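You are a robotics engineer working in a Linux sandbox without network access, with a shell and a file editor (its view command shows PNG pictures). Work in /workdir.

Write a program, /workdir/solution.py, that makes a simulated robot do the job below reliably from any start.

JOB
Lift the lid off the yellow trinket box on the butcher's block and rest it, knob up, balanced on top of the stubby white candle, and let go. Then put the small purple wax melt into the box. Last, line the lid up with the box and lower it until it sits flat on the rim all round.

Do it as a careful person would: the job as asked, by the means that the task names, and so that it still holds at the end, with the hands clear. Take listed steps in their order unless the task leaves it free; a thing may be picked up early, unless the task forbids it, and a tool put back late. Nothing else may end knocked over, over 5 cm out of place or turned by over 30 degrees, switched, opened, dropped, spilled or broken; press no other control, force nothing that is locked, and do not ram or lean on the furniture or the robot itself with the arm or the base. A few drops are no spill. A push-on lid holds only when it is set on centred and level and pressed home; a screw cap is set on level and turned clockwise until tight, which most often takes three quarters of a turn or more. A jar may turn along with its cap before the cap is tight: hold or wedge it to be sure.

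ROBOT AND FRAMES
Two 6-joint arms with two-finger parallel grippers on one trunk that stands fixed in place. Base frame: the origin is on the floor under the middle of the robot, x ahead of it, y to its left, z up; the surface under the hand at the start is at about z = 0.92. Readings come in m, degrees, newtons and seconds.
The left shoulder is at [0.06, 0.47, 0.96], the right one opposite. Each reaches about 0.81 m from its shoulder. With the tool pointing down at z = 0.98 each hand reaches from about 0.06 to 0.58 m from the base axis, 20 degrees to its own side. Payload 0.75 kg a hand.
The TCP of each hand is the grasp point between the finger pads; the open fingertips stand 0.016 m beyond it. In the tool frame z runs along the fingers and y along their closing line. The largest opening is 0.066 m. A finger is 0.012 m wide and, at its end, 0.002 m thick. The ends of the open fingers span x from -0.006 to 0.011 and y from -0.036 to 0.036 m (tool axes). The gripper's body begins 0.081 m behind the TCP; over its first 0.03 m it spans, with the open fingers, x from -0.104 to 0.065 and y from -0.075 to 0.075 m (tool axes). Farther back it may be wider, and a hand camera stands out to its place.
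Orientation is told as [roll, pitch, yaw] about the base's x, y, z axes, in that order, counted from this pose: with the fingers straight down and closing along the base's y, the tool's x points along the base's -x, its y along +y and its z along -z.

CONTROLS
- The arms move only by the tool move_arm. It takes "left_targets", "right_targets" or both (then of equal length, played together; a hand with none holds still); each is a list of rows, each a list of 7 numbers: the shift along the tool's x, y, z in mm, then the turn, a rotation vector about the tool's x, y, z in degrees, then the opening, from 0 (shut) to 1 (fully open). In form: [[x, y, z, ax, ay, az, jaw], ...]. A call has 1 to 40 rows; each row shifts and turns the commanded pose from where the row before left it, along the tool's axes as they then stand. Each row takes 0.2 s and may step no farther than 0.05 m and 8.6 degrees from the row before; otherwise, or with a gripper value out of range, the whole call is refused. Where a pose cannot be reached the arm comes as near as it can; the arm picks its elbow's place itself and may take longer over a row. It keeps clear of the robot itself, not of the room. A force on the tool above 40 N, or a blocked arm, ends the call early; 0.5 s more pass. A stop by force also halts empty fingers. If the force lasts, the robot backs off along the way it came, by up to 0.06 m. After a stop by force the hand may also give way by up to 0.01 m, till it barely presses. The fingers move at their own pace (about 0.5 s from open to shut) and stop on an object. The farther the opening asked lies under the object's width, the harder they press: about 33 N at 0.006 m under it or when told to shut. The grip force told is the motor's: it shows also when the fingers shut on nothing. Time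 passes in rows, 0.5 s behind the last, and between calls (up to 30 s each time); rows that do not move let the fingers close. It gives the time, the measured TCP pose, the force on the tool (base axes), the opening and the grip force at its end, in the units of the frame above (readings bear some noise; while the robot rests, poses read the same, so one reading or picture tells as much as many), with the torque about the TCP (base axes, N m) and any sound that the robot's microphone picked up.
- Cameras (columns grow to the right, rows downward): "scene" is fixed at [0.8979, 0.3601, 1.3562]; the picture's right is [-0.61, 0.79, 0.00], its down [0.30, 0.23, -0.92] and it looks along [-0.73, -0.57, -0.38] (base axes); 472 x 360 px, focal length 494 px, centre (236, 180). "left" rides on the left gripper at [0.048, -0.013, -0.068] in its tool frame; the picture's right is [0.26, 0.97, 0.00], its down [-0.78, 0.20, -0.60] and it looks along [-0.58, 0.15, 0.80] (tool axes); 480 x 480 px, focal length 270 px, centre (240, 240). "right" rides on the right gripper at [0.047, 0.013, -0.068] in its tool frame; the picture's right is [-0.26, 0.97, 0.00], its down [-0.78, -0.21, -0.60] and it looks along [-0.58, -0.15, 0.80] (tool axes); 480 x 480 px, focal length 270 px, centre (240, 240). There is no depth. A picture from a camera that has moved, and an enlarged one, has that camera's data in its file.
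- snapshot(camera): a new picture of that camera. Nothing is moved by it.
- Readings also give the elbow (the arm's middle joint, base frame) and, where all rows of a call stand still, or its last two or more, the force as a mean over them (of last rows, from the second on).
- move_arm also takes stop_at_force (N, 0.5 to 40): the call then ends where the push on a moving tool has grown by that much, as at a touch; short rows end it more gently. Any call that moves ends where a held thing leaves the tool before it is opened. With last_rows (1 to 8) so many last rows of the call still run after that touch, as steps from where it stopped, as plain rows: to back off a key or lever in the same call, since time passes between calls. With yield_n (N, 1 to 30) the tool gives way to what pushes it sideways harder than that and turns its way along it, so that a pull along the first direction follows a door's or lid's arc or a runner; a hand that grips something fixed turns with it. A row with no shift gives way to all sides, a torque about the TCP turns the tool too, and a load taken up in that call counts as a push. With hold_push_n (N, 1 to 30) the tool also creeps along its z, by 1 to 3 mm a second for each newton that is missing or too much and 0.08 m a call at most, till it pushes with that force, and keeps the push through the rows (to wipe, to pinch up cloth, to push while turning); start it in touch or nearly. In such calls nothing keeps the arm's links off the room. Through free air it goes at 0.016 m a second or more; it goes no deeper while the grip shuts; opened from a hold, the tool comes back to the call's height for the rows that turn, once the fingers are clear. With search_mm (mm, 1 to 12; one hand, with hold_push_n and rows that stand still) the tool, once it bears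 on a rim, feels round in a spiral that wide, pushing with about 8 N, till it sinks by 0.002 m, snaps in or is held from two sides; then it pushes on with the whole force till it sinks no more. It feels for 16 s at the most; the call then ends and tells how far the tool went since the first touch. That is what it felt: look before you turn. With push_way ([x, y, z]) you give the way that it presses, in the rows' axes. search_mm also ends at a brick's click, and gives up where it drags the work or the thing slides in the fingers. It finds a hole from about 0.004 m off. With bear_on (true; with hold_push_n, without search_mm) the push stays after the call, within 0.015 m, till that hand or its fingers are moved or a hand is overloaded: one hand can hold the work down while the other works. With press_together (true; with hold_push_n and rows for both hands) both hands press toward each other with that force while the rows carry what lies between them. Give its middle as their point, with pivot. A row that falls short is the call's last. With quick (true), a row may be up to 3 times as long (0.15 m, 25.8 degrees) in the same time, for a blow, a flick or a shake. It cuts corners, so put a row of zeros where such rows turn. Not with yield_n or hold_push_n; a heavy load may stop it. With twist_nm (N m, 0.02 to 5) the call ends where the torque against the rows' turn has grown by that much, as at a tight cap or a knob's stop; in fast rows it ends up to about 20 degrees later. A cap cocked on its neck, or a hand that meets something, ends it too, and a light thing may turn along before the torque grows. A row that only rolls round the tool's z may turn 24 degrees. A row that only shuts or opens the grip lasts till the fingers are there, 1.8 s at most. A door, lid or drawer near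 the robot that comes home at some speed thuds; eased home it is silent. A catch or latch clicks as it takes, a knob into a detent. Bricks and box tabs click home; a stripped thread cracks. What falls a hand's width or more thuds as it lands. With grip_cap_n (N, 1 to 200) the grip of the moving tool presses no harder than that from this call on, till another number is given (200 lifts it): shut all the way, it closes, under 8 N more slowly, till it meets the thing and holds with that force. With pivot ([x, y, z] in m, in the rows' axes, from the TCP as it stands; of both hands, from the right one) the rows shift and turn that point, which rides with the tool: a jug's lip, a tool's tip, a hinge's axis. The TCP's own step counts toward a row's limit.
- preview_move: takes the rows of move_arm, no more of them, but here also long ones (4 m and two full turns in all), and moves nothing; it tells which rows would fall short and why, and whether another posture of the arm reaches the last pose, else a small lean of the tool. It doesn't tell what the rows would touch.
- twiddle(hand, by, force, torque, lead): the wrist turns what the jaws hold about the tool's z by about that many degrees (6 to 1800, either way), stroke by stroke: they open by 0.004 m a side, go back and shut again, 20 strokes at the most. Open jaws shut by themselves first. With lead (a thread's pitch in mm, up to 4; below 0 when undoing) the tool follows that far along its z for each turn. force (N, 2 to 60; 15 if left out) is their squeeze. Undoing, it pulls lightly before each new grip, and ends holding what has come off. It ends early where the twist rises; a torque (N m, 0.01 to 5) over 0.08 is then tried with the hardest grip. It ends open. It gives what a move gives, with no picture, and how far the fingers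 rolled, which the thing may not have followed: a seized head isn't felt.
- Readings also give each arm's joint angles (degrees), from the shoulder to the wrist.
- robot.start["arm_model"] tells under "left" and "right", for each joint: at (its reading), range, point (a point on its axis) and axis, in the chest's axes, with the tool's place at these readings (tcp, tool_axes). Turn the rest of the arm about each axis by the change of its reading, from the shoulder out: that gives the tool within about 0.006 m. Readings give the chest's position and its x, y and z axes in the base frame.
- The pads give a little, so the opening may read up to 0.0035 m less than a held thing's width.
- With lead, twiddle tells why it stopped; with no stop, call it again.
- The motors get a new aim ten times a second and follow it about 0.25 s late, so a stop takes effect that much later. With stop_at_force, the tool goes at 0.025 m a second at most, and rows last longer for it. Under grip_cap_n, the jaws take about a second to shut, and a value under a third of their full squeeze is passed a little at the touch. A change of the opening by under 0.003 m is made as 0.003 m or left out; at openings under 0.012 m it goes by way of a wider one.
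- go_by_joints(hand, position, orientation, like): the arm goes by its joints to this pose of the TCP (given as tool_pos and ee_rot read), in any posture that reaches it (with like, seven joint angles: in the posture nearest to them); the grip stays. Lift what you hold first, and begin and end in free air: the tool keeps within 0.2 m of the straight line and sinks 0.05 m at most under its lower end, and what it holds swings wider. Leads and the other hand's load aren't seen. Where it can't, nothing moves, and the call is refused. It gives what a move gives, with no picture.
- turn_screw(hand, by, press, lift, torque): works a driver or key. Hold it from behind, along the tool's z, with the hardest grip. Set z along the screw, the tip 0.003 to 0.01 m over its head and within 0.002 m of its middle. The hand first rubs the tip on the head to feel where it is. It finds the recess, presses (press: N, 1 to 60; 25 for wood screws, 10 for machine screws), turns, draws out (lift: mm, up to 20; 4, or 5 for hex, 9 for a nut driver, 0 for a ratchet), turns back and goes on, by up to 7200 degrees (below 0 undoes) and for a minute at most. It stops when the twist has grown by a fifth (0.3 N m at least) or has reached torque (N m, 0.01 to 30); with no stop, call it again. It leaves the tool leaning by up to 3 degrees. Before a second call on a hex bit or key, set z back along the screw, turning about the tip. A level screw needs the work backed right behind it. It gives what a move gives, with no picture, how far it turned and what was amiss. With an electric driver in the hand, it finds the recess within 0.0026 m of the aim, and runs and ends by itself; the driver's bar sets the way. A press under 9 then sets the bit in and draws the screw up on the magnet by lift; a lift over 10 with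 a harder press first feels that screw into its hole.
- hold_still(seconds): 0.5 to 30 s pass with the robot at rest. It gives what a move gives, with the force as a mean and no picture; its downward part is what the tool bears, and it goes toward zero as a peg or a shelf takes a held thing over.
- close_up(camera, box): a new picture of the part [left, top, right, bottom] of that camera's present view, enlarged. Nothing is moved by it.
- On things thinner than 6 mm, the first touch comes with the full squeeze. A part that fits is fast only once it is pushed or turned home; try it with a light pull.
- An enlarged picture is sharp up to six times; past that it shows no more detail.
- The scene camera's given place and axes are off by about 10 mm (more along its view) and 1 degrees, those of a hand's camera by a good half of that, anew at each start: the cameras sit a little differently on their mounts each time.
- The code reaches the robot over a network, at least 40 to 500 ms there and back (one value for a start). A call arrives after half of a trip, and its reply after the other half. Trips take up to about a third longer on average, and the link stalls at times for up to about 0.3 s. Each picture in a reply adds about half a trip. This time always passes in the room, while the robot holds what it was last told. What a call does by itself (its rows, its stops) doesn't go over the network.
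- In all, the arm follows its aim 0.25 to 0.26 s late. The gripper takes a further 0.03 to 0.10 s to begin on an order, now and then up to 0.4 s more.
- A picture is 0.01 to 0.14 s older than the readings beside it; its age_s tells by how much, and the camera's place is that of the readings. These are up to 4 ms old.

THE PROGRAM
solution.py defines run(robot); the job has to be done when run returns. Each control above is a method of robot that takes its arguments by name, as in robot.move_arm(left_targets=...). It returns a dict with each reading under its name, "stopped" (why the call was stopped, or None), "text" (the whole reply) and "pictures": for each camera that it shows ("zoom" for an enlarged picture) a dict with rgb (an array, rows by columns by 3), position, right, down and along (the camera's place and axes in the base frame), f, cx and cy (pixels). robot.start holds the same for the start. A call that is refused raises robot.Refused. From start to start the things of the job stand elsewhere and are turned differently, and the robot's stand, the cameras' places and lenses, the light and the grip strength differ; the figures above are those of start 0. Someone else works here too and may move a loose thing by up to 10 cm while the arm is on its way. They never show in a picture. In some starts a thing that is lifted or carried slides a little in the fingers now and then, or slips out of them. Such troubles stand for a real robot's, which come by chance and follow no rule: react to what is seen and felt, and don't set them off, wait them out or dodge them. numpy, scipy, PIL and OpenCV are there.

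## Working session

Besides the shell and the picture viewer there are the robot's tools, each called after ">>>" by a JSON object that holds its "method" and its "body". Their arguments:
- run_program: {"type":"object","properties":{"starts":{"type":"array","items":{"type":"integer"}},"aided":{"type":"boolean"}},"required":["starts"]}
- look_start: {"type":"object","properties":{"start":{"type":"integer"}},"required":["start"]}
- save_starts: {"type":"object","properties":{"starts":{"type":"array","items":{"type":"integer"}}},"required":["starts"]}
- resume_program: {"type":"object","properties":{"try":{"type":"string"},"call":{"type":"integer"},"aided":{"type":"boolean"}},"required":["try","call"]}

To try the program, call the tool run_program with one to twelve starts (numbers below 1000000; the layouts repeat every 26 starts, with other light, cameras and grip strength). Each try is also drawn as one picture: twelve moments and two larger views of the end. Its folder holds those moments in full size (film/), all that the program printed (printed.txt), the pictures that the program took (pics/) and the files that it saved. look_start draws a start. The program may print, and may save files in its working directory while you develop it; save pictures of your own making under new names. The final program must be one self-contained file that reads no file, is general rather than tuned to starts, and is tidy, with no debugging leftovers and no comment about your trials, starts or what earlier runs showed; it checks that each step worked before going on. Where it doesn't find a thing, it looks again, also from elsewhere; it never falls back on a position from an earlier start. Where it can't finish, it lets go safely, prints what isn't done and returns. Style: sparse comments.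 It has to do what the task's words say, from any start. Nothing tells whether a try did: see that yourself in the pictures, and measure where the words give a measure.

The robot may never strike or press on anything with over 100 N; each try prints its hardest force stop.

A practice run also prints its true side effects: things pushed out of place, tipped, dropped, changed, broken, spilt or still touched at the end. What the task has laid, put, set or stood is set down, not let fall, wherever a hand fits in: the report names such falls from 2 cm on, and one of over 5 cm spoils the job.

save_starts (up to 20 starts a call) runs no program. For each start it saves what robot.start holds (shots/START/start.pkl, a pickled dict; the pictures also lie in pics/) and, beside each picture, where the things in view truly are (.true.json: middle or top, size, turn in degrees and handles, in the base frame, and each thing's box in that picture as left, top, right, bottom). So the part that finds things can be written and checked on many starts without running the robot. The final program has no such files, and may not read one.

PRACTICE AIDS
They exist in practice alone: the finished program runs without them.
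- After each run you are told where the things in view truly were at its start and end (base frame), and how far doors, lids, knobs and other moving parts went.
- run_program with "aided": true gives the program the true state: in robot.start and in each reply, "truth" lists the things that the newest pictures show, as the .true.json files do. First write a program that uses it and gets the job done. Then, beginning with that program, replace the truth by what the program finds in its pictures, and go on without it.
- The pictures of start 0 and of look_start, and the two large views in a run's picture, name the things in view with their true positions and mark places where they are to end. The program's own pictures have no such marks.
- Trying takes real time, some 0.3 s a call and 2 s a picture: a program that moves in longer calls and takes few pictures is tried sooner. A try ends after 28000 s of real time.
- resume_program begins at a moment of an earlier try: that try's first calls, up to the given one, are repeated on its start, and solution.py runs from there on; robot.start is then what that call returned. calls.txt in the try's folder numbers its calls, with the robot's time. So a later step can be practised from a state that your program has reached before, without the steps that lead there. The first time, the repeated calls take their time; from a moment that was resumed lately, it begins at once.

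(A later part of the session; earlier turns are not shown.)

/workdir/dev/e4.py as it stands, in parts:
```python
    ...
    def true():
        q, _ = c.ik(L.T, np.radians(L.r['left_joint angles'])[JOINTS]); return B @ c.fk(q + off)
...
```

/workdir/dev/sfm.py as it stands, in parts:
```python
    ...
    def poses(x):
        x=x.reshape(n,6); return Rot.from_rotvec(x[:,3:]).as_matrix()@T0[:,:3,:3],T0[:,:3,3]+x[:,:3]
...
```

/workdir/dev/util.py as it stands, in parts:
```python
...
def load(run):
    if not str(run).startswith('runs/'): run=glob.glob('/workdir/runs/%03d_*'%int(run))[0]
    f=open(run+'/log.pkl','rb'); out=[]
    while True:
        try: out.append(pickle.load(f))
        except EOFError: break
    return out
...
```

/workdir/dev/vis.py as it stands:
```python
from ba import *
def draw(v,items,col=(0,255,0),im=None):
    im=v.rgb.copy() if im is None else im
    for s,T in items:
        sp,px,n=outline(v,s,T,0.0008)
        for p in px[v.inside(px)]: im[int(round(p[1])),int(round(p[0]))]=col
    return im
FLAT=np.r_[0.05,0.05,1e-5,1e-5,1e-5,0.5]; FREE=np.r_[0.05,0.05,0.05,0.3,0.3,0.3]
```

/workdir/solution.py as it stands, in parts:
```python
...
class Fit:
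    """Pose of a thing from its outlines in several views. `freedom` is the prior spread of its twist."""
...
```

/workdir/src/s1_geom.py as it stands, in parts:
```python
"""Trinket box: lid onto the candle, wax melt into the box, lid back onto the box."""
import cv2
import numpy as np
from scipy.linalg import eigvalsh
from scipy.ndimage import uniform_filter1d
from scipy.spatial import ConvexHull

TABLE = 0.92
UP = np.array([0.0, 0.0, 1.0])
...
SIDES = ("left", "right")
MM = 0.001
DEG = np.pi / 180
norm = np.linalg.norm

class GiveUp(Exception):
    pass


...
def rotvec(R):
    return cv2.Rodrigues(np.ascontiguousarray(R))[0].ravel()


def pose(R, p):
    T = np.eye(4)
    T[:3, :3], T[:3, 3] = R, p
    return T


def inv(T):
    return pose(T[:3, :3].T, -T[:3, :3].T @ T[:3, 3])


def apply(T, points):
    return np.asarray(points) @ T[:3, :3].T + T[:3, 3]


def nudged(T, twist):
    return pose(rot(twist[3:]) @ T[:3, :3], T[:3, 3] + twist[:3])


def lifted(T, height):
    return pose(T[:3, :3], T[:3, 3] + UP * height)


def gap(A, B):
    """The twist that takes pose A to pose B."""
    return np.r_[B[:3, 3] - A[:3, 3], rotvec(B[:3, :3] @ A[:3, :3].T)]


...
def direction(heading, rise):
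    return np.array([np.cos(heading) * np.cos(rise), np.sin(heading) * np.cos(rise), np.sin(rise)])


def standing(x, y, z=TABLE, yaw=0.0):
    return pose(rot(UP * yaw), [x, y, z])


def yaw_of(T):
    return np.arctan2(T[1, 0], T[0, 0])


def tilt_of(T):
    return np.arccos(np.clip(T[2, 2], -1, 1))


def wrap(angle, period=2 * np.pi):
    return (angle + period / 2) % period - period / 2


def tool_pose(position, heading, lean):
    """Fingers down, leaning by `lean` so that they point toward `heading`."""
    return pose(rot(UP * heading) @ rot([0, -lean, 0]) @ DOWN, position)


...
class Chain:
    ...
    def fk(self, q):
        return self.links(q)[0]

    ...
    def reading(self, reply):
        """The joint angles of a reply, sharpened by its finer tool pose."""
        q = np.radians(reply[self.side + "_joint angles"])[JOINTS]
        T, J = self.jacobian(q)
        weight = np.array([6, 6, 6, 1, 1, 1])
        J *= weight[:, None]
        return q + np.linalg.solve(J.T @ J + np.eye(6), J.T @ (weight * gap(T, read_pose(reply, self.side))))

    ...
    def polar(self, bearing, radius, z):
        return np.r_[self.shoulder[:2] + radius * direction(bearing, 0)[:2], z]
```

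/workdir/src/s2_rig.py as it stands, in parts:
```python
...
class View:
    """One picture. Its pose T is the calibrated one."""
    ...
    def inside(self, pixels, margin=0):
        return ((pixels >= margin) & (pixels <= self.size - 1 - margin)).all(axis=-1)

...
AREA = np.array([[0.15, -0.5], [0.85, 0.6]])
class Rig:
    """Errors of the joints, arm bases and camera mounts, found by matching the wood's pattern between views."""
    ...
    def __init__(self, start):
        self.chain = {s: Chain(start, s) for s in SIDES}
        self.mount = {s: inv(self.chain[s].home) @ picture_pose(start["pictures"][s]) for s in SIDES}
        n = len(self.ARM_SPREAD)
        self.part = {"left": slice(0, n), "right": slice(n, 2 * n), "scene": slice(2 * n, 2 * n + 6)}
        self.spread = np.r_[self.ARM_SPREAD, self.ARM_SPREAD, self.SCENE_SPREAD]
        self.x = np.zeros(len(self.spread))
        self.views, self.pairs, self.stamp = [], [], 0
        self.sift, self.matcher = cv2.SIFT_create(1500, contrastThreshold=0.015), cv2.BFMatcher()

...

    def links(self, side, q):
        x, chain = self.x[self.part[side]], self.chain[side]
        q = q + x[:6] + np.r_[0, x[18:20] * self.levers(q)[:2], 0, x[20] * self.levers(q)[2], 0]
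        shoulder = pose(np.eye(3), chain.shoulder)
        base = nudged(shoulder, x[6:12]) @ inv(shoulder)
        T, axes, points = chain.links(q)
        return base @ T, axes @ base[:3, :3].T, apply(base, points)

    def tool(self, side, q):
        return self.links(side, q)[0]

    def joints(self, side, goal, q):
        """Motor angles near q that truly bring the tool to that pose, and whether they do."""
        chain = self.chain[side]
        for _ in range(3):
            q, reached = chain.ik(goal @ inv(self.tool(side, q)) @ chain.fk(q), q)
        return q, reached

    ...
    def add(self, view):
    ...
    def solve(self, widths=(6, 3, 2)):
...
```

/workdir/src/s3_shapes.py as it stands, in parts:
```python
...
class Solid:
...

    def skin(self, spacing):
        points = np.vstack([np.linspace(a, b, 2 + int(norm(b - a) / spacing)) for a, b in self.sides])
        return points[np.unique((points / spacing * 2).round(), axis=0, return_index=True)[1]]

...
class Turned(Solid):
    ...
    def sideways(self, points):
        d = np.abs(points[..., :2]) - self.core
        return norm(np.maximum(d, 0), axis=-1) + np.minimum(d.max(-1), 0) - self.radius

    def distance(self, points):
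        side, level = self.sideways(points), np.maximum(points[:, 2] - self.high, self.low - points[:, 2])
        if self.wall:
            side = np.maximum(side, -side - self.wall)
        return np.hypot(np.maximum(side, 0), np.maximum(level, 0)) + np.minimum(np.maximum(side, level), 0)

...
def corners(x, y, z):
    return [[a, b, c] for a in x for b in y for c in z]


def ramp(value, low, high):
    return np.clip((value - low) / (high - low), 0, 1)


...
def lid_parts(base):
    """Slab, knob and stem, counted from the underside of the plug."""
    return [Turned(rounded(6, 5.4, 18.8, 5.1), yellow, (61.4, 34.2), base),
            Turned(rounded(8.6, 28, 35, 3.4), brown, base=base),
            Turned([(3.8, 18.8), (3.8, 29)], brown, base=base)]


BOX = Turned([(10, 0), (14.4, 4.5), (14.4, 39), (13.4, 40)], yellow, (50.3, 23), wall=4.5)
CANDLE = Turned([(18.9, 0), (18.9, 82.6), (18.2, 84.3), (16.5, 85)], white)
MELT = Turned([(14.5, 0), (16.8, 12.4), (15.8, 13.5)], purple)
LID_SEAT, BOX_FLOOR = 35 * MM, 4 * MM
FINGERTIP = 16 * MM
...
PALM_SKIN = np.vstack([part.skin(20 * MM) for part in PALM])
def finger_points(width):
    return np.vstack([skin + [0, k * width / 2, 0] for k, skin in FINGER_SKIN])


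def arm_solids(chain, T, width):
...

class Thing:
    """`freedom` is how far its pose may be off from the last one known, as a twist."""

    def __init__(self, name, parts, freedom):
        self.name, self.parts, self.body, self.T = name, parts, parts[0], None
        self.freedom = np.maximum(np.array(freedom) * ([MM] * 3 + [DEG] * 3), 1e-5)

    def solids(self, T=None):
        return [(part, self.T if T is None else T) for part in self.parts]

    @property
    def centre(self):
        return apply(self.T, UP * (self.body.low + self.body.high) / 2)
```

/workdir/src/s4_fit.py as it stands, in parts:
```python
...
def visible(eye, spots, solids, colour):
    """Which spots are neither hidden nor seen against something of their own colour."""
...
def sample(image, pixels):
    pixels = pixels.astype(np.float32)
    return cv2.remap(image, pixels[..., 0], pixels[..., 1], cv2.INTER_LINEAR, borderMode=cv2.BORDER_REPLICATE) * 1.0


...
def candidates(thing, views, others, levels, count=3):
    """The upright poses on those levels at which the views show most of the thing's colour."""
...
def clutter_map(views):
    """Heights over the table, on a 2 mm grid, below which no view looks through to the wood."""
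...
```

```bash
cd /workdir && python - <<'EOF'
s=open('src/s1_geom.py').read()
s=s.replace('''import cv2
''','''from collections import namedtuple
from functools import lru_cache
from itertools import product

import cv2
''')
s=s.replace("from scipy.spatial import ConvexHull\n","from scipy.spatial import ConvexHull, cKDTree\n")
s=s.replace('''class GiveUp(Exception):
    pass
''','''class Setback(Exception):
    """A step went wrong and can be tried again."""


class GiveUp(Exception):
    """The job cannot be finished."""
''')
open('src/s1_geom.py','w').write(s)
s=open('src/s2_rig.py').read()
s=s.replace('''        shoulder = pose(np.eye(3), chain.shoulder)
        base = nudged(shoulder, x[6:12]) @ inv(shoulder)
        T, axes, points = chain.links(q)
''','''        base = self.base(side)
        T, axes, points = chain.links(q)
''')
s=s.replace('''    def links(self, side, q):''','''    def base(self, side):
        shoulder = standing(*self.chain[side].shoulder)
        return nudged(shoulder, self.x[self.part[side]][6:12]) @ inv(shoulder)

    def links(self, side, q):''')
open('src/s2_rig.py','w').write(s)
s=open('src/s3_shapes.py').read()
s=s.replace('''    def distance(self, points):
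        side, level = self.sideways(points), np.maximum(points[:, 2] - self.high, self.low - points[:, 2])
''','''    def distance(self, points):
        """How far the points are from the solid and from the space beneath it."""
        side, level = self.sideways(points), points[:, 2] - self.high
''')
s=s[:s.index('class Thing:')]+'''def clearance(points, solids):
    return min((solid.distance(apply(inv(T), points)).min() for solid, T in solids), default=1.0)


class Thing:
    """`freedom`: how far its pose may be off (mm, degrees). `grasp`: pad and fingertip heights, jaw gaps (mm)."""

    def __init__(self, name, parts, freedom, grasp=(0, 0, 0, 0, 0)):
        self.name, self.parts, self.body, self.T = name, parts, parts[0], None
        self.freedom = np.maximum(np.array(freedom) * ([MM] * 3 + [DEG] * 3), 1e-5)
        self.pinch, self.tips, self.width, self.gape, self.release = np.array(grasp) * MM

    def solids(self, T=None):
        return [(part, self.T if T is None else T) for part in self.parts]

    @property
    def centre(self):
        return apply(self.T, UP * (self.body.low + self.body.high) / 2)

    def grip(self, heading, lean):
        """The tool's pose in the thing's frame for a pinch across its axis."""
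        depth = FINGERTIP - (self.pinch - self.tips - 6 * MM * np.sin(lean)) / np.cos(lean)
        return tool_pose(UP * self.pinch, heading, lean) @ standing(0, 0, -depth)
'''
open('src/s3_shapes.py','w').write(s)
EOF
cat > src/s5_arm.py <<'EOF'


# ---------------------------------------------------------------- moving

OPENING = 66 * MM
MIDDLE = np.array([0.5, 0.03, TABLE])
LONGEST = 0.985


def between(A, B, step, turn):
    """Evenly spaced poses after A up to B."""
    twist = gap(A, B)
    count = int(max(1, np.ceil(norm(twist[:3]) / step), np.ceil(norm(twist[3:]) / turn)))
    return [nudged(A, twist * k / count) for k in range(1, count + 1)]


class Arm:
    """Takes one hand to true poses. Its joints stick, so each is aimed past its goal by its learnt play."""

    PLAY = np.radians([[-0.1, -1.2, -0.35, -0.25, -0.3, -0.25], [0.1, 0.35, 0.3, 0.25, 0.25, 0.25]])

    def __init__(self, robot, rig, side):
        self.robot, self.rig, self.side, self.chain = robot, rig, side, rig.chain[side]
        self.play, self.jaw = self.PLAY.copy(), 1.0
        self.load = self.held = None
        self.home = self.outlook(0, 0.32, 1.17, 0, 0)
        self.read(robot.start)
        self.sent = self.q

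    def outlook(self, swing, radius, z, lean, turn):
        bearing = self.chain.bearing(MIDDLE) + swing * DEG
        return tool_pose(self.chain.polar(bearing, radius, z), bearing + turn * DEG, lean * DEG)

    def read(self, reply):
        self.q, self.width = self.chain.reading(reply), reply[self.side + "_gripper_width"]
        if self.load:
            self.load.T = self.T @ self.held

    @property
    def T(self):
        return self.rig.tool(self.side, self.q)

    def bends(self, T):
        return self.chain.bends(inv(self.rig.base(self.side)) @ T)

    def strain(self, T):
        """How awkward that pose is for the arm; inf if it is out of reach."""
        elbow, wrist, span = self.bends(T)
        forearm, across = (wrist - elbow) / norm(wrist - elbow), direction(self.chain.bearing(wrist) + np.pi / 2, 0)
        bend = np.arccos(forearm @ T[:3, 2])
        twist = abs(np.arctan2(across @ T[:3, 2], np.cross(across, forearm) @ T[:3, 2]))
        if not (0.5 < span < LONGEST and 22 * DEG < bend < 114 * DEG and twist < 70 * DEG):
            return np.inf
        return (twist / (40 * DEG)) ** 2 + ramp(span, 0.93, LONGEST) ** 2 + ramp(bend, 40 * DEG, 22 * DEG)

    def within_reach(self, T):
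        while self.bends(T)[2] > LONGEST:
            T = nudged(T, np.r_[direction(self.chain.bearing(self.bends(T)[1]), 0) * -2 * MM, 0, 0, 0])
        return T

    def points(self, T):
        """Points on the hand, its load and the forearm when the tool is at that pose."""
        points = [finger_points(self.width), PALM_SKIN]
        if self.load:
            points.append(apply(self.held, self.load.body.skin(15 * MM)))
        return np.vstack([apply(T, np.vstack(points)), np.linspace(*self.bends(T)[:2], 8)])

    def play_rows(self, leads, rest):
        """Send the joints through those angles."""
        rows, aim = [], self.chain.fk(self.sent)
        for q in leads:
            for stop in between(aim, self.chain.fk(q), 45 * MM, 8 * DEG):
                step, aim, self.sent = inv(aim) @ stop, stop, q
                rows.append([*(step[:3, 3] / MM).tolist(), *(rotvec(step[:3, :3]) / DEG).tolist(), self.jaw])
        rows += [[0.0] * 6 + [self.jaw]] * rest
        for first in range(0, len(rows), 40):
            reply = self.robot.move_arm(**{self.side + "_targets": rows[first:first + 40]})
            self.read(reply)
            if reply["stopped"]:
                self.sent = self.q
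                raise Setback(f"the {self.side} arm stopped: {reply['stopped']}")

    def follow(self, poses, learn=True):
        q, lead, leads = self.q, self.sent - self.q, []
        for goal in poses:
            ahead = self.rig.joints(self.side, goal, q)[0]
            way = np.clip((ahead - q) / (0.1 * DEG), -1, 1)
            q, lead = ahead, lead + np.abs(way) * (np.where(way > 0, self.play[1], self.play[0]) - lead)
            leads.append(q + lead)
        self.play_rows(leads, 2)
        if learn:
            news = np.abs(way) * (self.sent - self.q - np.where(way > 0, self.play[1], self.play[0]))
            self.play += news * np.where([way < 0, way > 0], 0.7, 0.3)
            self.play = np.clip(self.play, self.PLAY - 1.6 * DEG, self.PLAY + 1.6 * DEG)

    def ease(self, goal, learn=True):
        self.follow(between(self.T, goal, 8 * MM, 2 * DEG), learn)

    def lower(self, goal, tolerance=1.3 * MM):
        """Come down to that pose in ever shorter steps; whether the hand got there."""
        for attempt in range(11):
            off = gap(goal, self.T)
            slack = 1 + max(0, attempt - 5) / 4
            if max(norm(off[:2]), abs(off[2])) < tolerance * slack and norm(off[3:]) < 0.7 * DEG * slack:
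                return
            self.ease(lifted(goal, 0.4 * off[2] if off[2] > 4.5 * MM else 0))
        raise Setback(f"the {self.side} hand does not settle")

    def touch_down(self, goal):
        """Sink until the load is borne."""
        for depth in (1.5 * MM, 2.5 * MM, 3.5 * MM):
            self.ease(lifted(goal, -depth), learn=False)
            if self.T[2, 3] < goal[2, 3] + 0.6 * MM:
                break

    def set_jaws(self, width):
        """Take the strain off the joints, so that they stay put, and move the fingers."""
        self.play_rows([self.q + self.play.mean(0)], 0)
        self.jaw = float(width / OPENING)
        self.play_rows([], 2)
EOF
cat > src/s6_job.py <<'EOF'


# ---------------------------------------------------------------- the job

Site = namedtuple("Site", "cost base T")
Plan = namedtuple("Plan", "cost arm grip site")

HEADINGS = range(-180, 180, 15)
LEANS = range(10, 56, 5)
HOVER = 35 * MM
CRUISE = TABLE + 0.16
GOOD_FIT = 0.42
SURVEY = [(0, 0.40, 1.17, 0, 0), (14, 0.44, 1.13, 5, -45), (5, 0.52, 1.09, 25, -10),
          (-8, 0.45, 1.13, 5, 45), (0, 0.58, 1.12, 35, 0), (22, 0.47, 1.10, 42, 10)]


@lru_cache(None)
def nest(melt, heading, lean):
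    """The spot in the box at which the melt and the fingers have most room."""
    points = np.vstack([apply(melt.grip(heading * DEG, lean * DEG), finger_points(melt.release)), MELT.points])
    points = points[points[:, 2] < BOX.high + 10 * MM]
    spots = [np.array([x * MM, y * MM, BOX_FLOOR]) for x in range(-36, 37, 6) for y in range(-10, 11, 2)]
    return max(spots, key=lambda spot: min(BOX.distance(points + spot).min(), 9 * MM) - 0.02 * norm(spot))


class Job:
    def __init__(self, robot):
        self.robot, self.rig = robot, Rig(robot.start)
        self.arms = [Arm(robot, self.rig, side) for side in SIDES]
        self.box = Thing("box", [BOX], (4, 4, 0, 0, 0, 4))
        self.lid = Thing("lid", lid_parts(0), (4, 4, 4, 4, 4, 4), (31.5, 22.8, 17, 36, 36))
        self.candle = Thing("candle", [CANDLE], (4, 4, 0, 0, 0, 0))
        self.melt = Thing("wax melt", [MELT], (4, 4, 1, 0, 0, 0), (12, 3, 33.5, 54, 43))
        self.things = [self.box, self.lid, self.candle, self.melt]
        self.lenses = {name: self.view(name, picture) for name, picture in robot.start["pictures"].items()}
        self.last_seen, self.clutter = MIDDLE, None

    def other(self, arm):
        return self.arms[arm is self.arms[0]]

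    def solids(self, *apart):
        return [s for thing in self.things if thing.T is not None and thing not in apart for s in thing.solids()]

    # ---- looking

    def view(self, camera, picture):
        return View(self.rig, camera, picture, {arm.side: (arm.q, arm.width) for arm in self.arms})

    def snapshot(self, camera):
        return self.view(camera, self.robot.snapshot(camera=camera)["pictures"][camera])

    def close_up(self, camera, point, size):
        """An enlarged view of that much room round the point, if the camera has it in sight."""
        lens = self.lenses[camera]
        eye = self.rig.eye(camera, self.arms[SIDES.index(camera)].q) if camera in SIDES else lens.T
        local = apply(inv(eye), point)
        centre = local[:2] / max(local[2], 1e-3) * lens.f + lens.centre
        if not lens.inside(centre, -20):
            return []
        half = np.clip(size / 2 / local[2] * lens.f / lens.size[0], 1 / 12, 0.5) * lens.size
        centre = np.clip(centre, half, lens.size - half)
        box = np.r_[centre - half, centre + half].round().astype(int).tolist()
        return [self.view(camera, self.robot.close_up(camera=camera, box=box)["pictures"]["zoom"])]

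    def learn(self, views, widths=(6, 3, 2)):
        """Refine the calibration with these views; return those whose camera is calibrated."""
        for view in views:
            self.rig.add(view)
        self.rig.solve(widths)
        return [view for view in views if self.rig.support[view.camera] > 60]

    def survey(self):
        views = [self.lenses[side] for side in SIDES]
        for arm in self.arms:
            self.travel(arm, arm.home)
        views += self.close_up("scene", MIDDLE, 0.4)
        for arm, k in zip(self.arms, (1, -1)):
            for swing, radius, z, lean, turn in SURVEY:
                self.travel(arm, arm.outlook(swing * k, radius, z, lean, turn * k))
                views.append(self.snapshot(arm.side))
            views += self.close_up("scene", MIDDLE + [-0.05, -0.12 * k, 0], 0.35)
            self.travel(arm, arm.home)
        views = self.learn(views, (300, 100, 30, 10, 5, 3, 2, 2, 2))
        if min(self.rig.support[side] for side in SIDES) < 200:
            raise GiveUp("the hand cameras could not be calibrated on the table")
        self.clutter = clutter_map(views)
        self.find(views)

    def search(self, thing, views, levels):
        freedom = np.where(thing.freedom > MM, np.r_[[30 * MM] * 3, [20 * DEG] * 3], thing.freedom)
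        others, best = self.solids(thing), None
        for guess in candidates(thing, views, others, levels):
            fit = Fit(thing, guess, views, others, freedom, 14)
            best = fit if best is None or fit.quality > best.quality else best
            if best.quality > 0.6:
                break
        if best and best.quality > GOOD_FIT:
            thing.T = best.T

    def find(self, views):
        """Search for every thing whose place is not known, from ever new viewpoints."""
        around = [(0, 0), (0.02, -0.14), (0.02, 0.14), (-0.13, 0), (0.13, 0)]
        spots = [np.r_[centre[:2] + shift, TABLE] for centre in (self.last_seen, MIDDLE) for shift in around]
        for spot in [None] * bool(views) + spots:
            if spot is not None:
                views = views[-14:] + self.look_over(spot)
            if self.box.T is None and self.lid.T is None:
                closed = Thing("closed box", [BOX] + lid_parts(LID_SEAT / MM), (4, 4, 0, 0, 0, 4))
                self.search(closed, views, [TABLE])
                if closed.T is not None:
                    self.box.T, self.lid.T = closed.T, lifted(closed.T, LID_SEAT)
            for thing, heights in ((self.box, [0]), (self.candle, [0]), (self.melt, [0, BOX_FLOOR]),
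                                   (self.lid, [0, 20 * MM, BOX.high, CANDLE.high])):
                if thing.T is None:
                    self.search(thing, views, TABLE + np.array(heights))
            missing = [thing.name for thing in self.things if thing.T is None]
            if not missing:
                return
        raise GiveUp("cannot find the " + " or the ".join(missing))

    def look_over(self, spot):
        views = []
        for arm in self.arms:
            if not arm.load:
                self.travel(arm, self.viewpoint(arm, spot, (62, 52, 42), [self.other(arm).T]), OPENING)
            views.append(self.snapshot(arm.side))
        return self.learn(views + self.close_up("scene", spot, 0.4))

    def viewpoint(self, arm, point, slopes, busy):
        """A pose from which this hand's camera sees the point, clear of the other arm at the poses `busy`."""
        other = self.other(arm)
        taken = cKDTree(np.vstack([other.points(T) for T in busy]))
        hiders = arm_solids(other.chain, busy[-1], other.width) + [
            (solid, T) for solid, T in self.solids(other.load) if norm(T[:2, 3] - point[:2]) > 0.05]
        spots = point + np.array(corners((-30, 0, 30), (-30, 0, 30), [5])) * MM
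        best = (np.inf, arm.home)
        for distance, slope, swing in product((0.27, 0.33, 0.4, 0.5), slopes, (0, 18, -18, 36, -36)):
            heading = arm.chain.bearing(point) + swing * DEG
            eye = point - distance * direction(heading, -slope * DEG)
            T = tool_pose(eye, heading, (78 - slope) * DEG) @ standing(*-self.rig.mount[arm.side][:3, 3])
            cost = arm.strain(T) + distance / 0.08 + abs(slope - slopes[0]) / 20
            if cost < best[0] and T[2, 3] > CRUISE and taken.query(arm.points(T))[0].min() > 0.07:
                cost += 5 * (1 - visible(eye, spots, hiders, yellow).mean())
                best = min(best, (cost, T), key=lambda item: item[0])
        return best[1]

    def post_watcher(self, arm, point, goal):
        """Bring the other hand to where its camera sees this one work at that point."""
        watcher = self.other(arm)
        busy = [arm.T, lifted(goal, 0.08), goal]
        self.travel(watcher, self.viewpoint(watcher, point, (30, 38, 46), busy), OPENING)

    def check(self, arm, needed, widely=True):
        """Measure the needed things afresh; raise if one of them, or any thing in plain sight, is gone."""
        point = np.mean([thing.centre for thing in needed], axis=0)
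        views = [self.snapshot(arm.side)]
        if widely:
            views += self.learn(self.close_up(self.other(arm).side, point, 0.22) + self.close_up("scene", point, 0.26))
        lost = []
        for thing in needed + [thing for thing in self.things if thing not in needed and widely]:
            freedom = thing.freedom if widely or thing is arm.load else thing.freedom * [1, 1, 0.1, 0.1, 0.1, 0.1]
            if thing is arm.load:
                freedom = np.maximum(freedom, np.r_[[4 * MM] * 3, [6 * DEG] * 3] * [1, 1, 1, 1, 1, thing is self.lid])
            fit = Fit(thing, thing.T, views, self.solids(thing), freedom, 14 if thing is arm.load else 9)
            self.note(thing, fit, views)
            if thing in needed and fit.quality > GOOD_FIT:
                thing.T = fit.T
            elif thing in needed or (fit.quality < 0.12 and fit.cover > 25):
                lost.append(thing)
        if arm.load:
            arm.held = inv(arm.T) @ arm.load.T
        for thing in lost:
            self.forget(thing)
        if lost:
            raise Setback("not where it was expected: " + ", ".join(thing.name for thing in lost))

    def note(self, thing, fit, views):
        pass

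    def forget(self, thing):
        if all(arm.load is not thing for arm in self.arms):
            self.last_seen, thing.T = thing.centre, None

    # ---- planning

    def effort(self, arm, thing, T, width, solids):
        """What it costs to have the tool at that pose; inf if it cannot be done safely."""
        cost = arm.strain(T) + arm.strain(lifted(T, HOVER))
        if cost == np.inf:
            return cost
        palm = apply(T, PALM_SKIN)
        points = np.vstack([apply(T, finger_points(width)), palm])
        rooms = [clearance(points, [item]) for item in solids]
        rooms.append(palm[:, 2].min() - TABLE - 5 * MM)
        return cost + sum((7 * MM / room) ** 2 if room > 1.5 * MM else np.inf for room in rooms)

    def plan(self, thing, sites, solids):
        """The best arm, grip and site for moving the thing; `sites` gives those that go with a grip."""
        @lru_cache(None)
        def effort(arm, key, width):
            return self.effort(arm, thing, np.reshape(key, (4, 4)), width, solids)

        def cost(arm, T, width):
            return effort(arm, tuple(T.round(4).ravel()), width)

        picks = [(0, arm, inv(arm.held)) for arm in self.arms if arm.load]
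        for arm, lean in product(self.arms, LEANS) if not picks else ():
            grips = [thing.grip(heading * DEG, lean * DEG) for heading in HEADINGS]
            options = sorted(((cost(arm, thing.T @ grip, thing.gape) + (lean / 30) ** 2, arm, grip) for grip in grips
                              if clearance(apply(grip, PALM_SKIN), thing.solids(np.eye(4))) > 8 * MM),
                             key=lambda option: option[0])
            picks += options[:1] if thing is self.melt else options
        best = Plan(np.inf, None, None, None)
        for first, arm, grip in sorted(picks, key=lambda option: option[0]):
            for site in sites(arm, grip) if first < best.cost else ():
                if first + site.cost < best.cost:
                    total = first + site.cost + cost(arm, self.spot(site) @ grip, thing.release)
                    if total < best.cost:
                        best = Plan(total, arm, grip, site)
        return best

    @staticmethod
    def spot(site):
        return site.base.T @ site.T if site.base else site.T

    def sites_in_box(self, arm, grip):
        facing = round(np.arctan2(grip[1, 2], grip[0, 2]) / DEG)
        lean = round(np.arccos(-grip[2, 2]) / DEG)
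        toward = (arm.chain.bearing(self.box.centre) - yaw_of(self.box.T)) / DEG
        return [Site(0, self.box, standing(*nest(self.melt, heading, lean), (heading - facing) * DEG))
                for heading in HEADINGS if abs(wrap(heading - toward, 360)) < 70]

    def crowding(self, thing, T, margin, low, high):
        """How much of the thing's footprint lies over clutter between those heights."""
        local = np.array(corners(range(-90, 91, 4), range(-60, 61, 4), [0])) * MM
        local = local[thing.body.sideways(local) < margin]
        heights = sample(self.clutter, (apply(T, local)[None, :, :2] - AREA[0]) / (2 * MM))
        return ramp(heights, low, high).mean()

    def sites_on_candle(self):
        """Each turn of the lid costs by what it overhangs and by how it hinders the wax melt's way."""
        sites = []
        for yaw in np.radians(range(0, 180, 15)):
            site = Site(0, self.candle, standing(0, 0, CANDLE.high, yaw + yaw_of(self.box.T)))
            T = self.spot(site)
            cost = 40 * self.crowding(self.lid, T, 15 * MM, 0.04, 0.08)
            if not any(arm.load for arm in self.arms):
                solids = self.solids(self.lid, self.melt) + self.lid.solids(T)
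                cost += min(self.plan(self.melt, self.sites_in_box, solids).cost, 40)
            sites += [Site(cost, self.candle, site.T @ standing(0, 0, 0, turn)) for turn in (0, np.pi)]
        return sites

    def sites_on_table(self, thing):
        """Free places, first those that both arms reach well."""
        sites = []
        for x, y, yaw in product(np.arange(0.32, 0.6, 0.03), np.arange(-0.15, 0.25, 0.03), (0, np.pi / 2)):
            T = standing(x, y, TABLE, yaw)
            room = clearance(apply(T, thing.body.skin(15 * MM)), self.solids(thing))
            if room > 25 * MM and self.crowding(thing, T, 10 * MM, 0.01, 0.03) < 0.05:
                sites.append(Site(max(norm(T[:3, 3] - arm.chain.shoulder) for arm in self.arms) / 0.02, None, T))
        turns = np.radians(HEADINGS if thing is self.melt else (0, 180))
        return [site._replace(T=site.T @ standing(0, 0, 0, turn))
                for site in sorted(sites, key=lambda site: site.cost)[:12] for turn in turns]

    def choose(self, thing, base):
        """A plan to the base, else to a place on the table from which the other arm can go on."""
        solids, plan = self.solids(thing), None
        if base is self.candle:
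            sites = self.sites_on_candle()
            plan = self.plan(thing, lambda *_: sites, solids)
        elif base and thing is self.lid:
            sites = [Site(0, base, standing(0, 0, LID_SEAT, turn)) for turn in (0, np.pi)]
            plan = self.plan(thing, lambda *_: sites, solids)
        elif base:
            plan = self.plan(thing, self.sites_in_box, solids)
        if plan is None or plan.arm is None:
            sites = self.sites_on_table(thing)
            plan = self.plan(thing, lambda *_: sites, solids)
        if plan.arm is None:
            raise GiveUp(f"no safe way to move the {thing.name}")
        return plan

    # ---- handling

    def travel(self, arm, goal, width=None):
        """Up, across at a height that clears everything, and down to the goal."""
        start, solids, other = arm.T, self.solids(arm.load), self.other(arm)
        sure = arm.load and all(thing.T is not None for thing in self.things)
        lowest = TABLE if sure else CRUISE + 0.03 * bool(arm.load)
        if min(start[2, 3], goal[2, 3]) >= lowest and not sure:
            A, B = start, goal
            lowest = min(start[2, 3], goal[2, 3])
        step = 16 * MM if arm.load else 28 * MM
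        for height in lowest + np.arange(0, 0.26, 0.01):
            A, B = (lifted(T, max(0, height - T[2, 3])) for T in (start, goal))
            across = [arm.within_reach(T) for T in [A] + between(A, B, step, 5 * DEG)]
            if all(clearance(arm.points(T), solids) > 22 * MM for T in across):
                break
        if goal is not arm.home and not other.load:
            taken = cKDTree(other.points(other.T))
            if min(taken.query(arm.points(T))[0].min() for T in across + [goal]) < 0.05:
                self.travel(other, other.home)
        if norm(gap(start, across[0])) > MM:
            arm.follow(between(start, across[0], 12 * MM, 5 * DEG))
        if width is not None:
            arm.jaw = float(width / OPENING)
        down = [across[-1]] + between(across[-1], goal, 10 * MM, 5 * DEG) if norm(gap(across[-1], goal)) > MM else []
        arm.follow(across[1:] + down)

    def pick(self, arm, thing, grip):
        self.post_watcher(arm, thing.centre, thing.T @ grip)
        self.travel(arm, lifted(thing.T @ grip, HOVER), thing.gape)
        self.check(arm, [thing])
        for _ in range(3):
            goal = thing.T @ grip
            arm.lower(goal)
            self.check(arm, [thing], widely=False)
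            if norm(gap(goal, thing.T @ grip)[:2]) < 2 * MM:
                break
        arm.set_jaws(0)
        if not -6 * MM < arm.width - thing.width < 4 * MM:
            self.forget(thing)
            raise Setback(f"the fingers closed to {arm.width / MM:.0f} mm on the {thing.name}")
        arm.load, arm.held = thing, inv(arm.T) @ thing.T
        arm.held[1, 3] -= apply(arm.held, UP * thing.pinch)[1]
        arm.ease(lifted(arm.T, HOVER))

    def place(self, arm, site):
        thing = arm.load
        needed = [thing, site.base] if site.base else [thing]

        def goal(height=0.0):
            return lifted(self.spot(site), height) @ inv(arm.held)

        hover = BOX.high + 15 * MM if thing is self.melt and site.base else 25 * MM
        self.post_watcher(arm, self.spot(site)[:3, 3] + UP * hover / 2, goal())
        self.travel(arm, goal(hover))
        self.check(arm, needed)
        arm.lower(goal(8 * MM))
        self.check(arm, needed)
        arm.lower(goal(6 * MM), 1.5 * MM)
        arm.touch_down(goal())
        self.let_go(arm, hover + 15 * MM)
        self.check(arm, needed)

    def let_go(self, arm, rise):
        thing, arm.load = arm.load, None
        arm.set_jaws(thing.release)
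        arm.ease(arm.within_reach(lifted(arm.T, rise)))

    def recover(self):
        """After a setback: see what the hands hold, raise them, and find whatever has gone astray."""
        for arm in self.arms:
            arm.read(self.robot.hold_still(seconds=0.5))
            if arm.load and arm.width < arm.load.width - 7 * MM:
                thing, arm.load = arm.load, None
                self.forget(thing)
            if not arm.load and arm.jaw == 0:
                arm.set_jaws(max(arm.width + 10 * MM, self.lid.release))
            if arm.T[2, 3] < CRUISE - 0.01:
                arm.ease(lifted(arm.T, min(25 * MM, CRUISE - arm.T[2, 3])))
        if any(thing.T is None for thing in self.things):
            self.find([])

    def rests(self, thing, base):
        T = inv(base.T) @ thing.T
        if base is self.candle:
            return norm(T[:2, 3]) < 8 * MM and abs(T[2, 3] - CANDLE.high) < 3 * MM and tilt_of(T) < 3 * DEG
        if thing is self.melt:
            return BOX.sideways(T[:3, 3]) < -12 * MM and T[2, 3] < BOX_FLOOR + 8 * MM
        return (norm(T[:2, 3]) < 3.5 * MM and abs(T[2, 3] - LID_SEAT) < 2 * MM and tilt_of(T) < 1.3 * DEG
                and abs(wrap(yaw_of(T), np.pi)) < 2.5 * DEG)

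    def bring(self, thing, base):
        upset = False
        for _ in range(8):
            try:
                if upset:
                    self.recover()
                    upset = False
                holding = any(arm.load for arm in self.arms)
                if not holding and self.rests(thing, base):
                    return
                plan = self.choose(thing, base)
                if not holding:
                    self.pick(plan.arm, thing, plan.grip)
                self.place(plan.arm, plan.site)
            except Setback as setback:
                print(f"Moving the {thing.name}: {setback}.")
                upset = True
        if upset or not self.rests(thing, base):
            raise GiveUp(f"the {thing.name} would not come to rest at the {base.name}")

    def withdraw(self):
        """Set down whatever is held and take both hands away."""
        for arm in self.arms:
            if arm.load:
                self.place(arm, self.choose(arm.load, None).site)
        for arm in self.arms:
            self.travel(arm, arm.home, OPENING)


def run(robot):
    job = Job(robot)
    steps = [("rest the lid on the candle", job.lid, job.candle),
             ("put the wax melt into the box", job.melt, job.box),
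             ("close the box with its lid", job.lid, job.box)]
    try:
        job.survey()
        while steps:
            job.bring(*steps[0][1:])
            print("Done:", steps.pop(0)[0])
    except (GiveUp, Setback, robot.Refused) as reason:
        print(f"Stopping: {reason}. Not done:", "; ".join(step[0] for step in steps))
    job.withdraw()
EOF
python - <<'EOF'
s=open('/workdir/src/s3_shapes.py').read()
s=s.replace('''    def skin(self, spacing):''','''    @lru_cache(None)
    def skin(self, spacing):''')
open('/workdir/src/s3_shapes.py','w').write(s)
EOF
cat > dev/t10.py <<'EOF'
from vis import *
import json
class Fake:
    def __init__(s,st): s.start=st
def things(s):
    T={}
    for f in glob.glob('shots/%d/pics/*.true.json'%s):
        for t in json.load(open(f))['things']: T[t['name']]=t
    return T
def desc(job,thing,p):
    if p.arm is None: return 'NONE'
    A,B=thing.T@p.grip,job.spot(p.site)@p.grip
    h=lambda T:(np.arctan2(T[1,2],T[0,2])-p.arm.chain.bearing(T[:3,3]))/DEG
    S=job.solids(thing)
    cl=lambda T,w:clearance(np.vstack([apply(T,finger_points(w)),apply(T,PALM_SKIN)]),S)/MM
    return '%s c%.1f L%.0f h%.0f>%.0f yaw%.0f room %.0f/%.0f%s'%(p.arm.side[0],p.cost,np.arccos(-A[2,2])/DEG,h(A),h(B),wrap(yaw_of(job.spot(p.site)),np.pi)/DEG,cl(A,thing.gape),cl(B,thing.release),'' if p.site.base else ' TABLE')
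if __name__=='__main__':
  for s in range(26):
    T={**things(s+26 if s<14 else s),**things(s)}
    job=Job(Fake(pickle.load(open('shots/%d/start.pkl'%s,'rb')))); job.clutter=np.zeros((550,350),np.float32)
    try: b,c,m=[T[n]['centre'][:2] for n in('yellow trinket box','stubby candle','lavender wax melt')]
    except KeyError: print(s,'incomplete'); continue
    job.box.T=standing(*b); job.lid.T=lifted(job.box.T,LID_SEAT); job.candle.T=standing(*c); job.melt.T=standing(*m)
    t=time.time(); out=[]
    for th,base in ((job.lid,job.candle),(job.melt,job.box),(job.lid,job.box)):
        p=job.choose(th,base); out.append(desc(job,th,p)); th.T=job.spot(p.site)
    print(s,'%.1fs'%(time.time()-t),' | '.join(out),flush=True)
EOF
python dev/t10.py
```

```text
0 4.8s r c4.0 L25 h9>-11 yaw0 room 25/23 | r c3.0 L20 h8>54 yaw30 room 22/9 | r c1.1 L25 h-11>9 yaw0 room 23/25
1 4.4s l c5.1 L45 h7>1 yaw15 room 25/23 | r c1.8 L20 h1>47 yaw45 room 104/9 | l c3.3 L45 h1>7 yaw0 room 23/25
2 5.5s l c7.9 L35 h31>-28 yaw-45 room 22/23 | l c4.5 L25 h-4>-44 yaw-30 room 22/7 | l c3.5 L35 h-28>31 yaw0 room 23/22
3 4.9s r c4.3 L30 h-6>-6 yaw15 room 23/23 | r c2.9 L20 h5>54 yaw30 room 28/9 | r c1.4 L30 h-6>-6 yaw0 room 23/23
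4 5.2s l c6.9 L30 h-6>2 yaw30 room 25/23 | l c5.6 L30 h-1>-51 yaw-30 room 98/4 | l c1.3 L30 h2>-6 yaw0 room 23/25
5 6.2s l c41.0 L25 h5>-5 yaw0 room 23/23 | r c27.1 L10 h5>-1 yaw0 room 128/124 TABLE | l c1.0 L25 h-5>5 yaw0 room 23/23
6 4.6s l c7.2 L30 h9>-8 yaw0 room 23/23 | l c5.8 L30 h5>-51 yaw-45 room 27/4 | l c1.4 L30 h-8>9 yaw0 room 23/23
7 5.6s l c41.2 L30 h1>-0 yaw15 room 25/23 | r c27.1 L10 h-3>-1 yaw15 room 98/70 TABLE | l c1.2 L30 h-0>1 yaw0 room 23/25
8 4.8s l c41.2 L30 h1>-3 yaw15 room 25/23 | r c27.1 L10 h-7>-1 yaw30 room 96/70 TABLE | l c1.2 L30 h-3>1 yaw0 room 23/25
9 5.5s l c7.0 L30 h-6>5 yaw30 room 25/23 | l c5.7 L30 h0>-50 yaw-30 room 98/4 | l c1.3 L30 h5>-6 yaw0 room 23/25
10 4.6s l c5.1 L45 h7>-1 yaw15 room 25/23 | r c1.8 L20 h2>47 yaw45 room 112/9 | l c3.4 L45 h-1>7 yaw0 room 23/25
11 4.5s l c41.2 L30 h1>-5 yaw15 room 25/23 | r c27.2 L15 h4>-1 yaw15 room 52/72 TABLE | l c1.2 L30 h-5>1 yaw0 room 23/25
12 5.2s l c1.8 L25 h-7>5 yaw30 room 25/23 | l c0.7 L10 h7>-52 yaw-30 room 143/11 | l c1.1 L25 h5>-7 yaw0 room 23/25
13 4.9s l c7.7 L35 h1>0 yaw15 room 25/23 | l c6.1 L30 h12>-44 yaw-45 room 15/4 | l c1.6 L35 h0>1 yaw0 room 23/25
14 5.2s l c3.2 L20 h5>0 yaw15 room 23/23 | l c2.3 L20 h-0>-54 yaw-30 room 115/9 | l c0.9 L20 h0>5 yaw0 room 23/23
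15 4.7s l c41.2 L30 h1>-4 yaw15 room 25/23 | r c27.3 L10 h2>-1 yaw15 room 37/70 TABLE | l c1.2 L30 h-4>1 yaw0 room 23/25
16 6.1s l c2.8 L20 h-18>11 yaw30 room 27/23 | l c2.0 L15 h-2>-48 yaw-30 room 25/9 | l c0.9 L20 h11>-18 yaw0 room 23/27
17 5.9s l c42.2 L40 h1>4 yaw15 room 25/23 | r c27.1 L10 h-5>-1 yaw15 room 100/70 TABLE | l c2.2 L40 h4>1 yaw0 room 23/25
18 6.4s l c21.4 L20 h12>-13 yaw-15 room 23/23 | l c20.6 L10 h0>-17 yaw0 room 70/2 | l c0.8 L20 h-13>12 yaw0 room 23/23
19 4.9s l c2.7 L25 h-3>-5 yaw15 room 25/23 | l c1.8 L15 h-6>-32 yaw-15 room 80/7 | l c0.9 L25 h-5>-3 yaw0 room 23/25
20 5.5s l c41.3 L30 h-6>5 yaw15 room 25/23 | r c27.1 L10 h-1>-1 yaw15 room 105/78 TABLE | l c1.3 L30 h5>-6 yaw0 room 23/25
21 4.3s l c1.9 L15 h8>3 yaw15 room 22/23 | l c1.4 L15 h5>-52 yaw-45 room 26/9 | l c0.5 L15 h3>8 yaw0 room 23/22
22 5.1s l c5.3 L45 h7>0 yaw0 room 25/23 | r c1.9 L20 h6>47 yaw30 room 45/9 | l c3.4 L45 h0>7 yaw0 room 23/25
23 3.9s l c5.8 L45 h7>5 yaw15 room 25/23 | r c2.1 L20 h25>47 yaw30 room 17/9 | l c3.7 L45 h5>7 yaw0 room 23/25
24 5.0s r c6.7 L45 h-6>-7 yaw15 room 24/23 | r c2.8 L20 h-6>54 yaw45 room 88/9 | r c4.0 L45 h-7>-6 yaw0 room 23/24
25 5.9s l c15.5 L25 h9>-79 yaw90 room 23/23 | l c13.1 L30 h41>-51 yaw-75 room 19/3 | l c2.4 L25 h-79>9 yaw0 room 23/23/workdir/src/s5_arm.py:50: RuntimeWarning: invalid value encountered in arccos
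  bend = np.arccos(forearm @ T[:3, 2])
```

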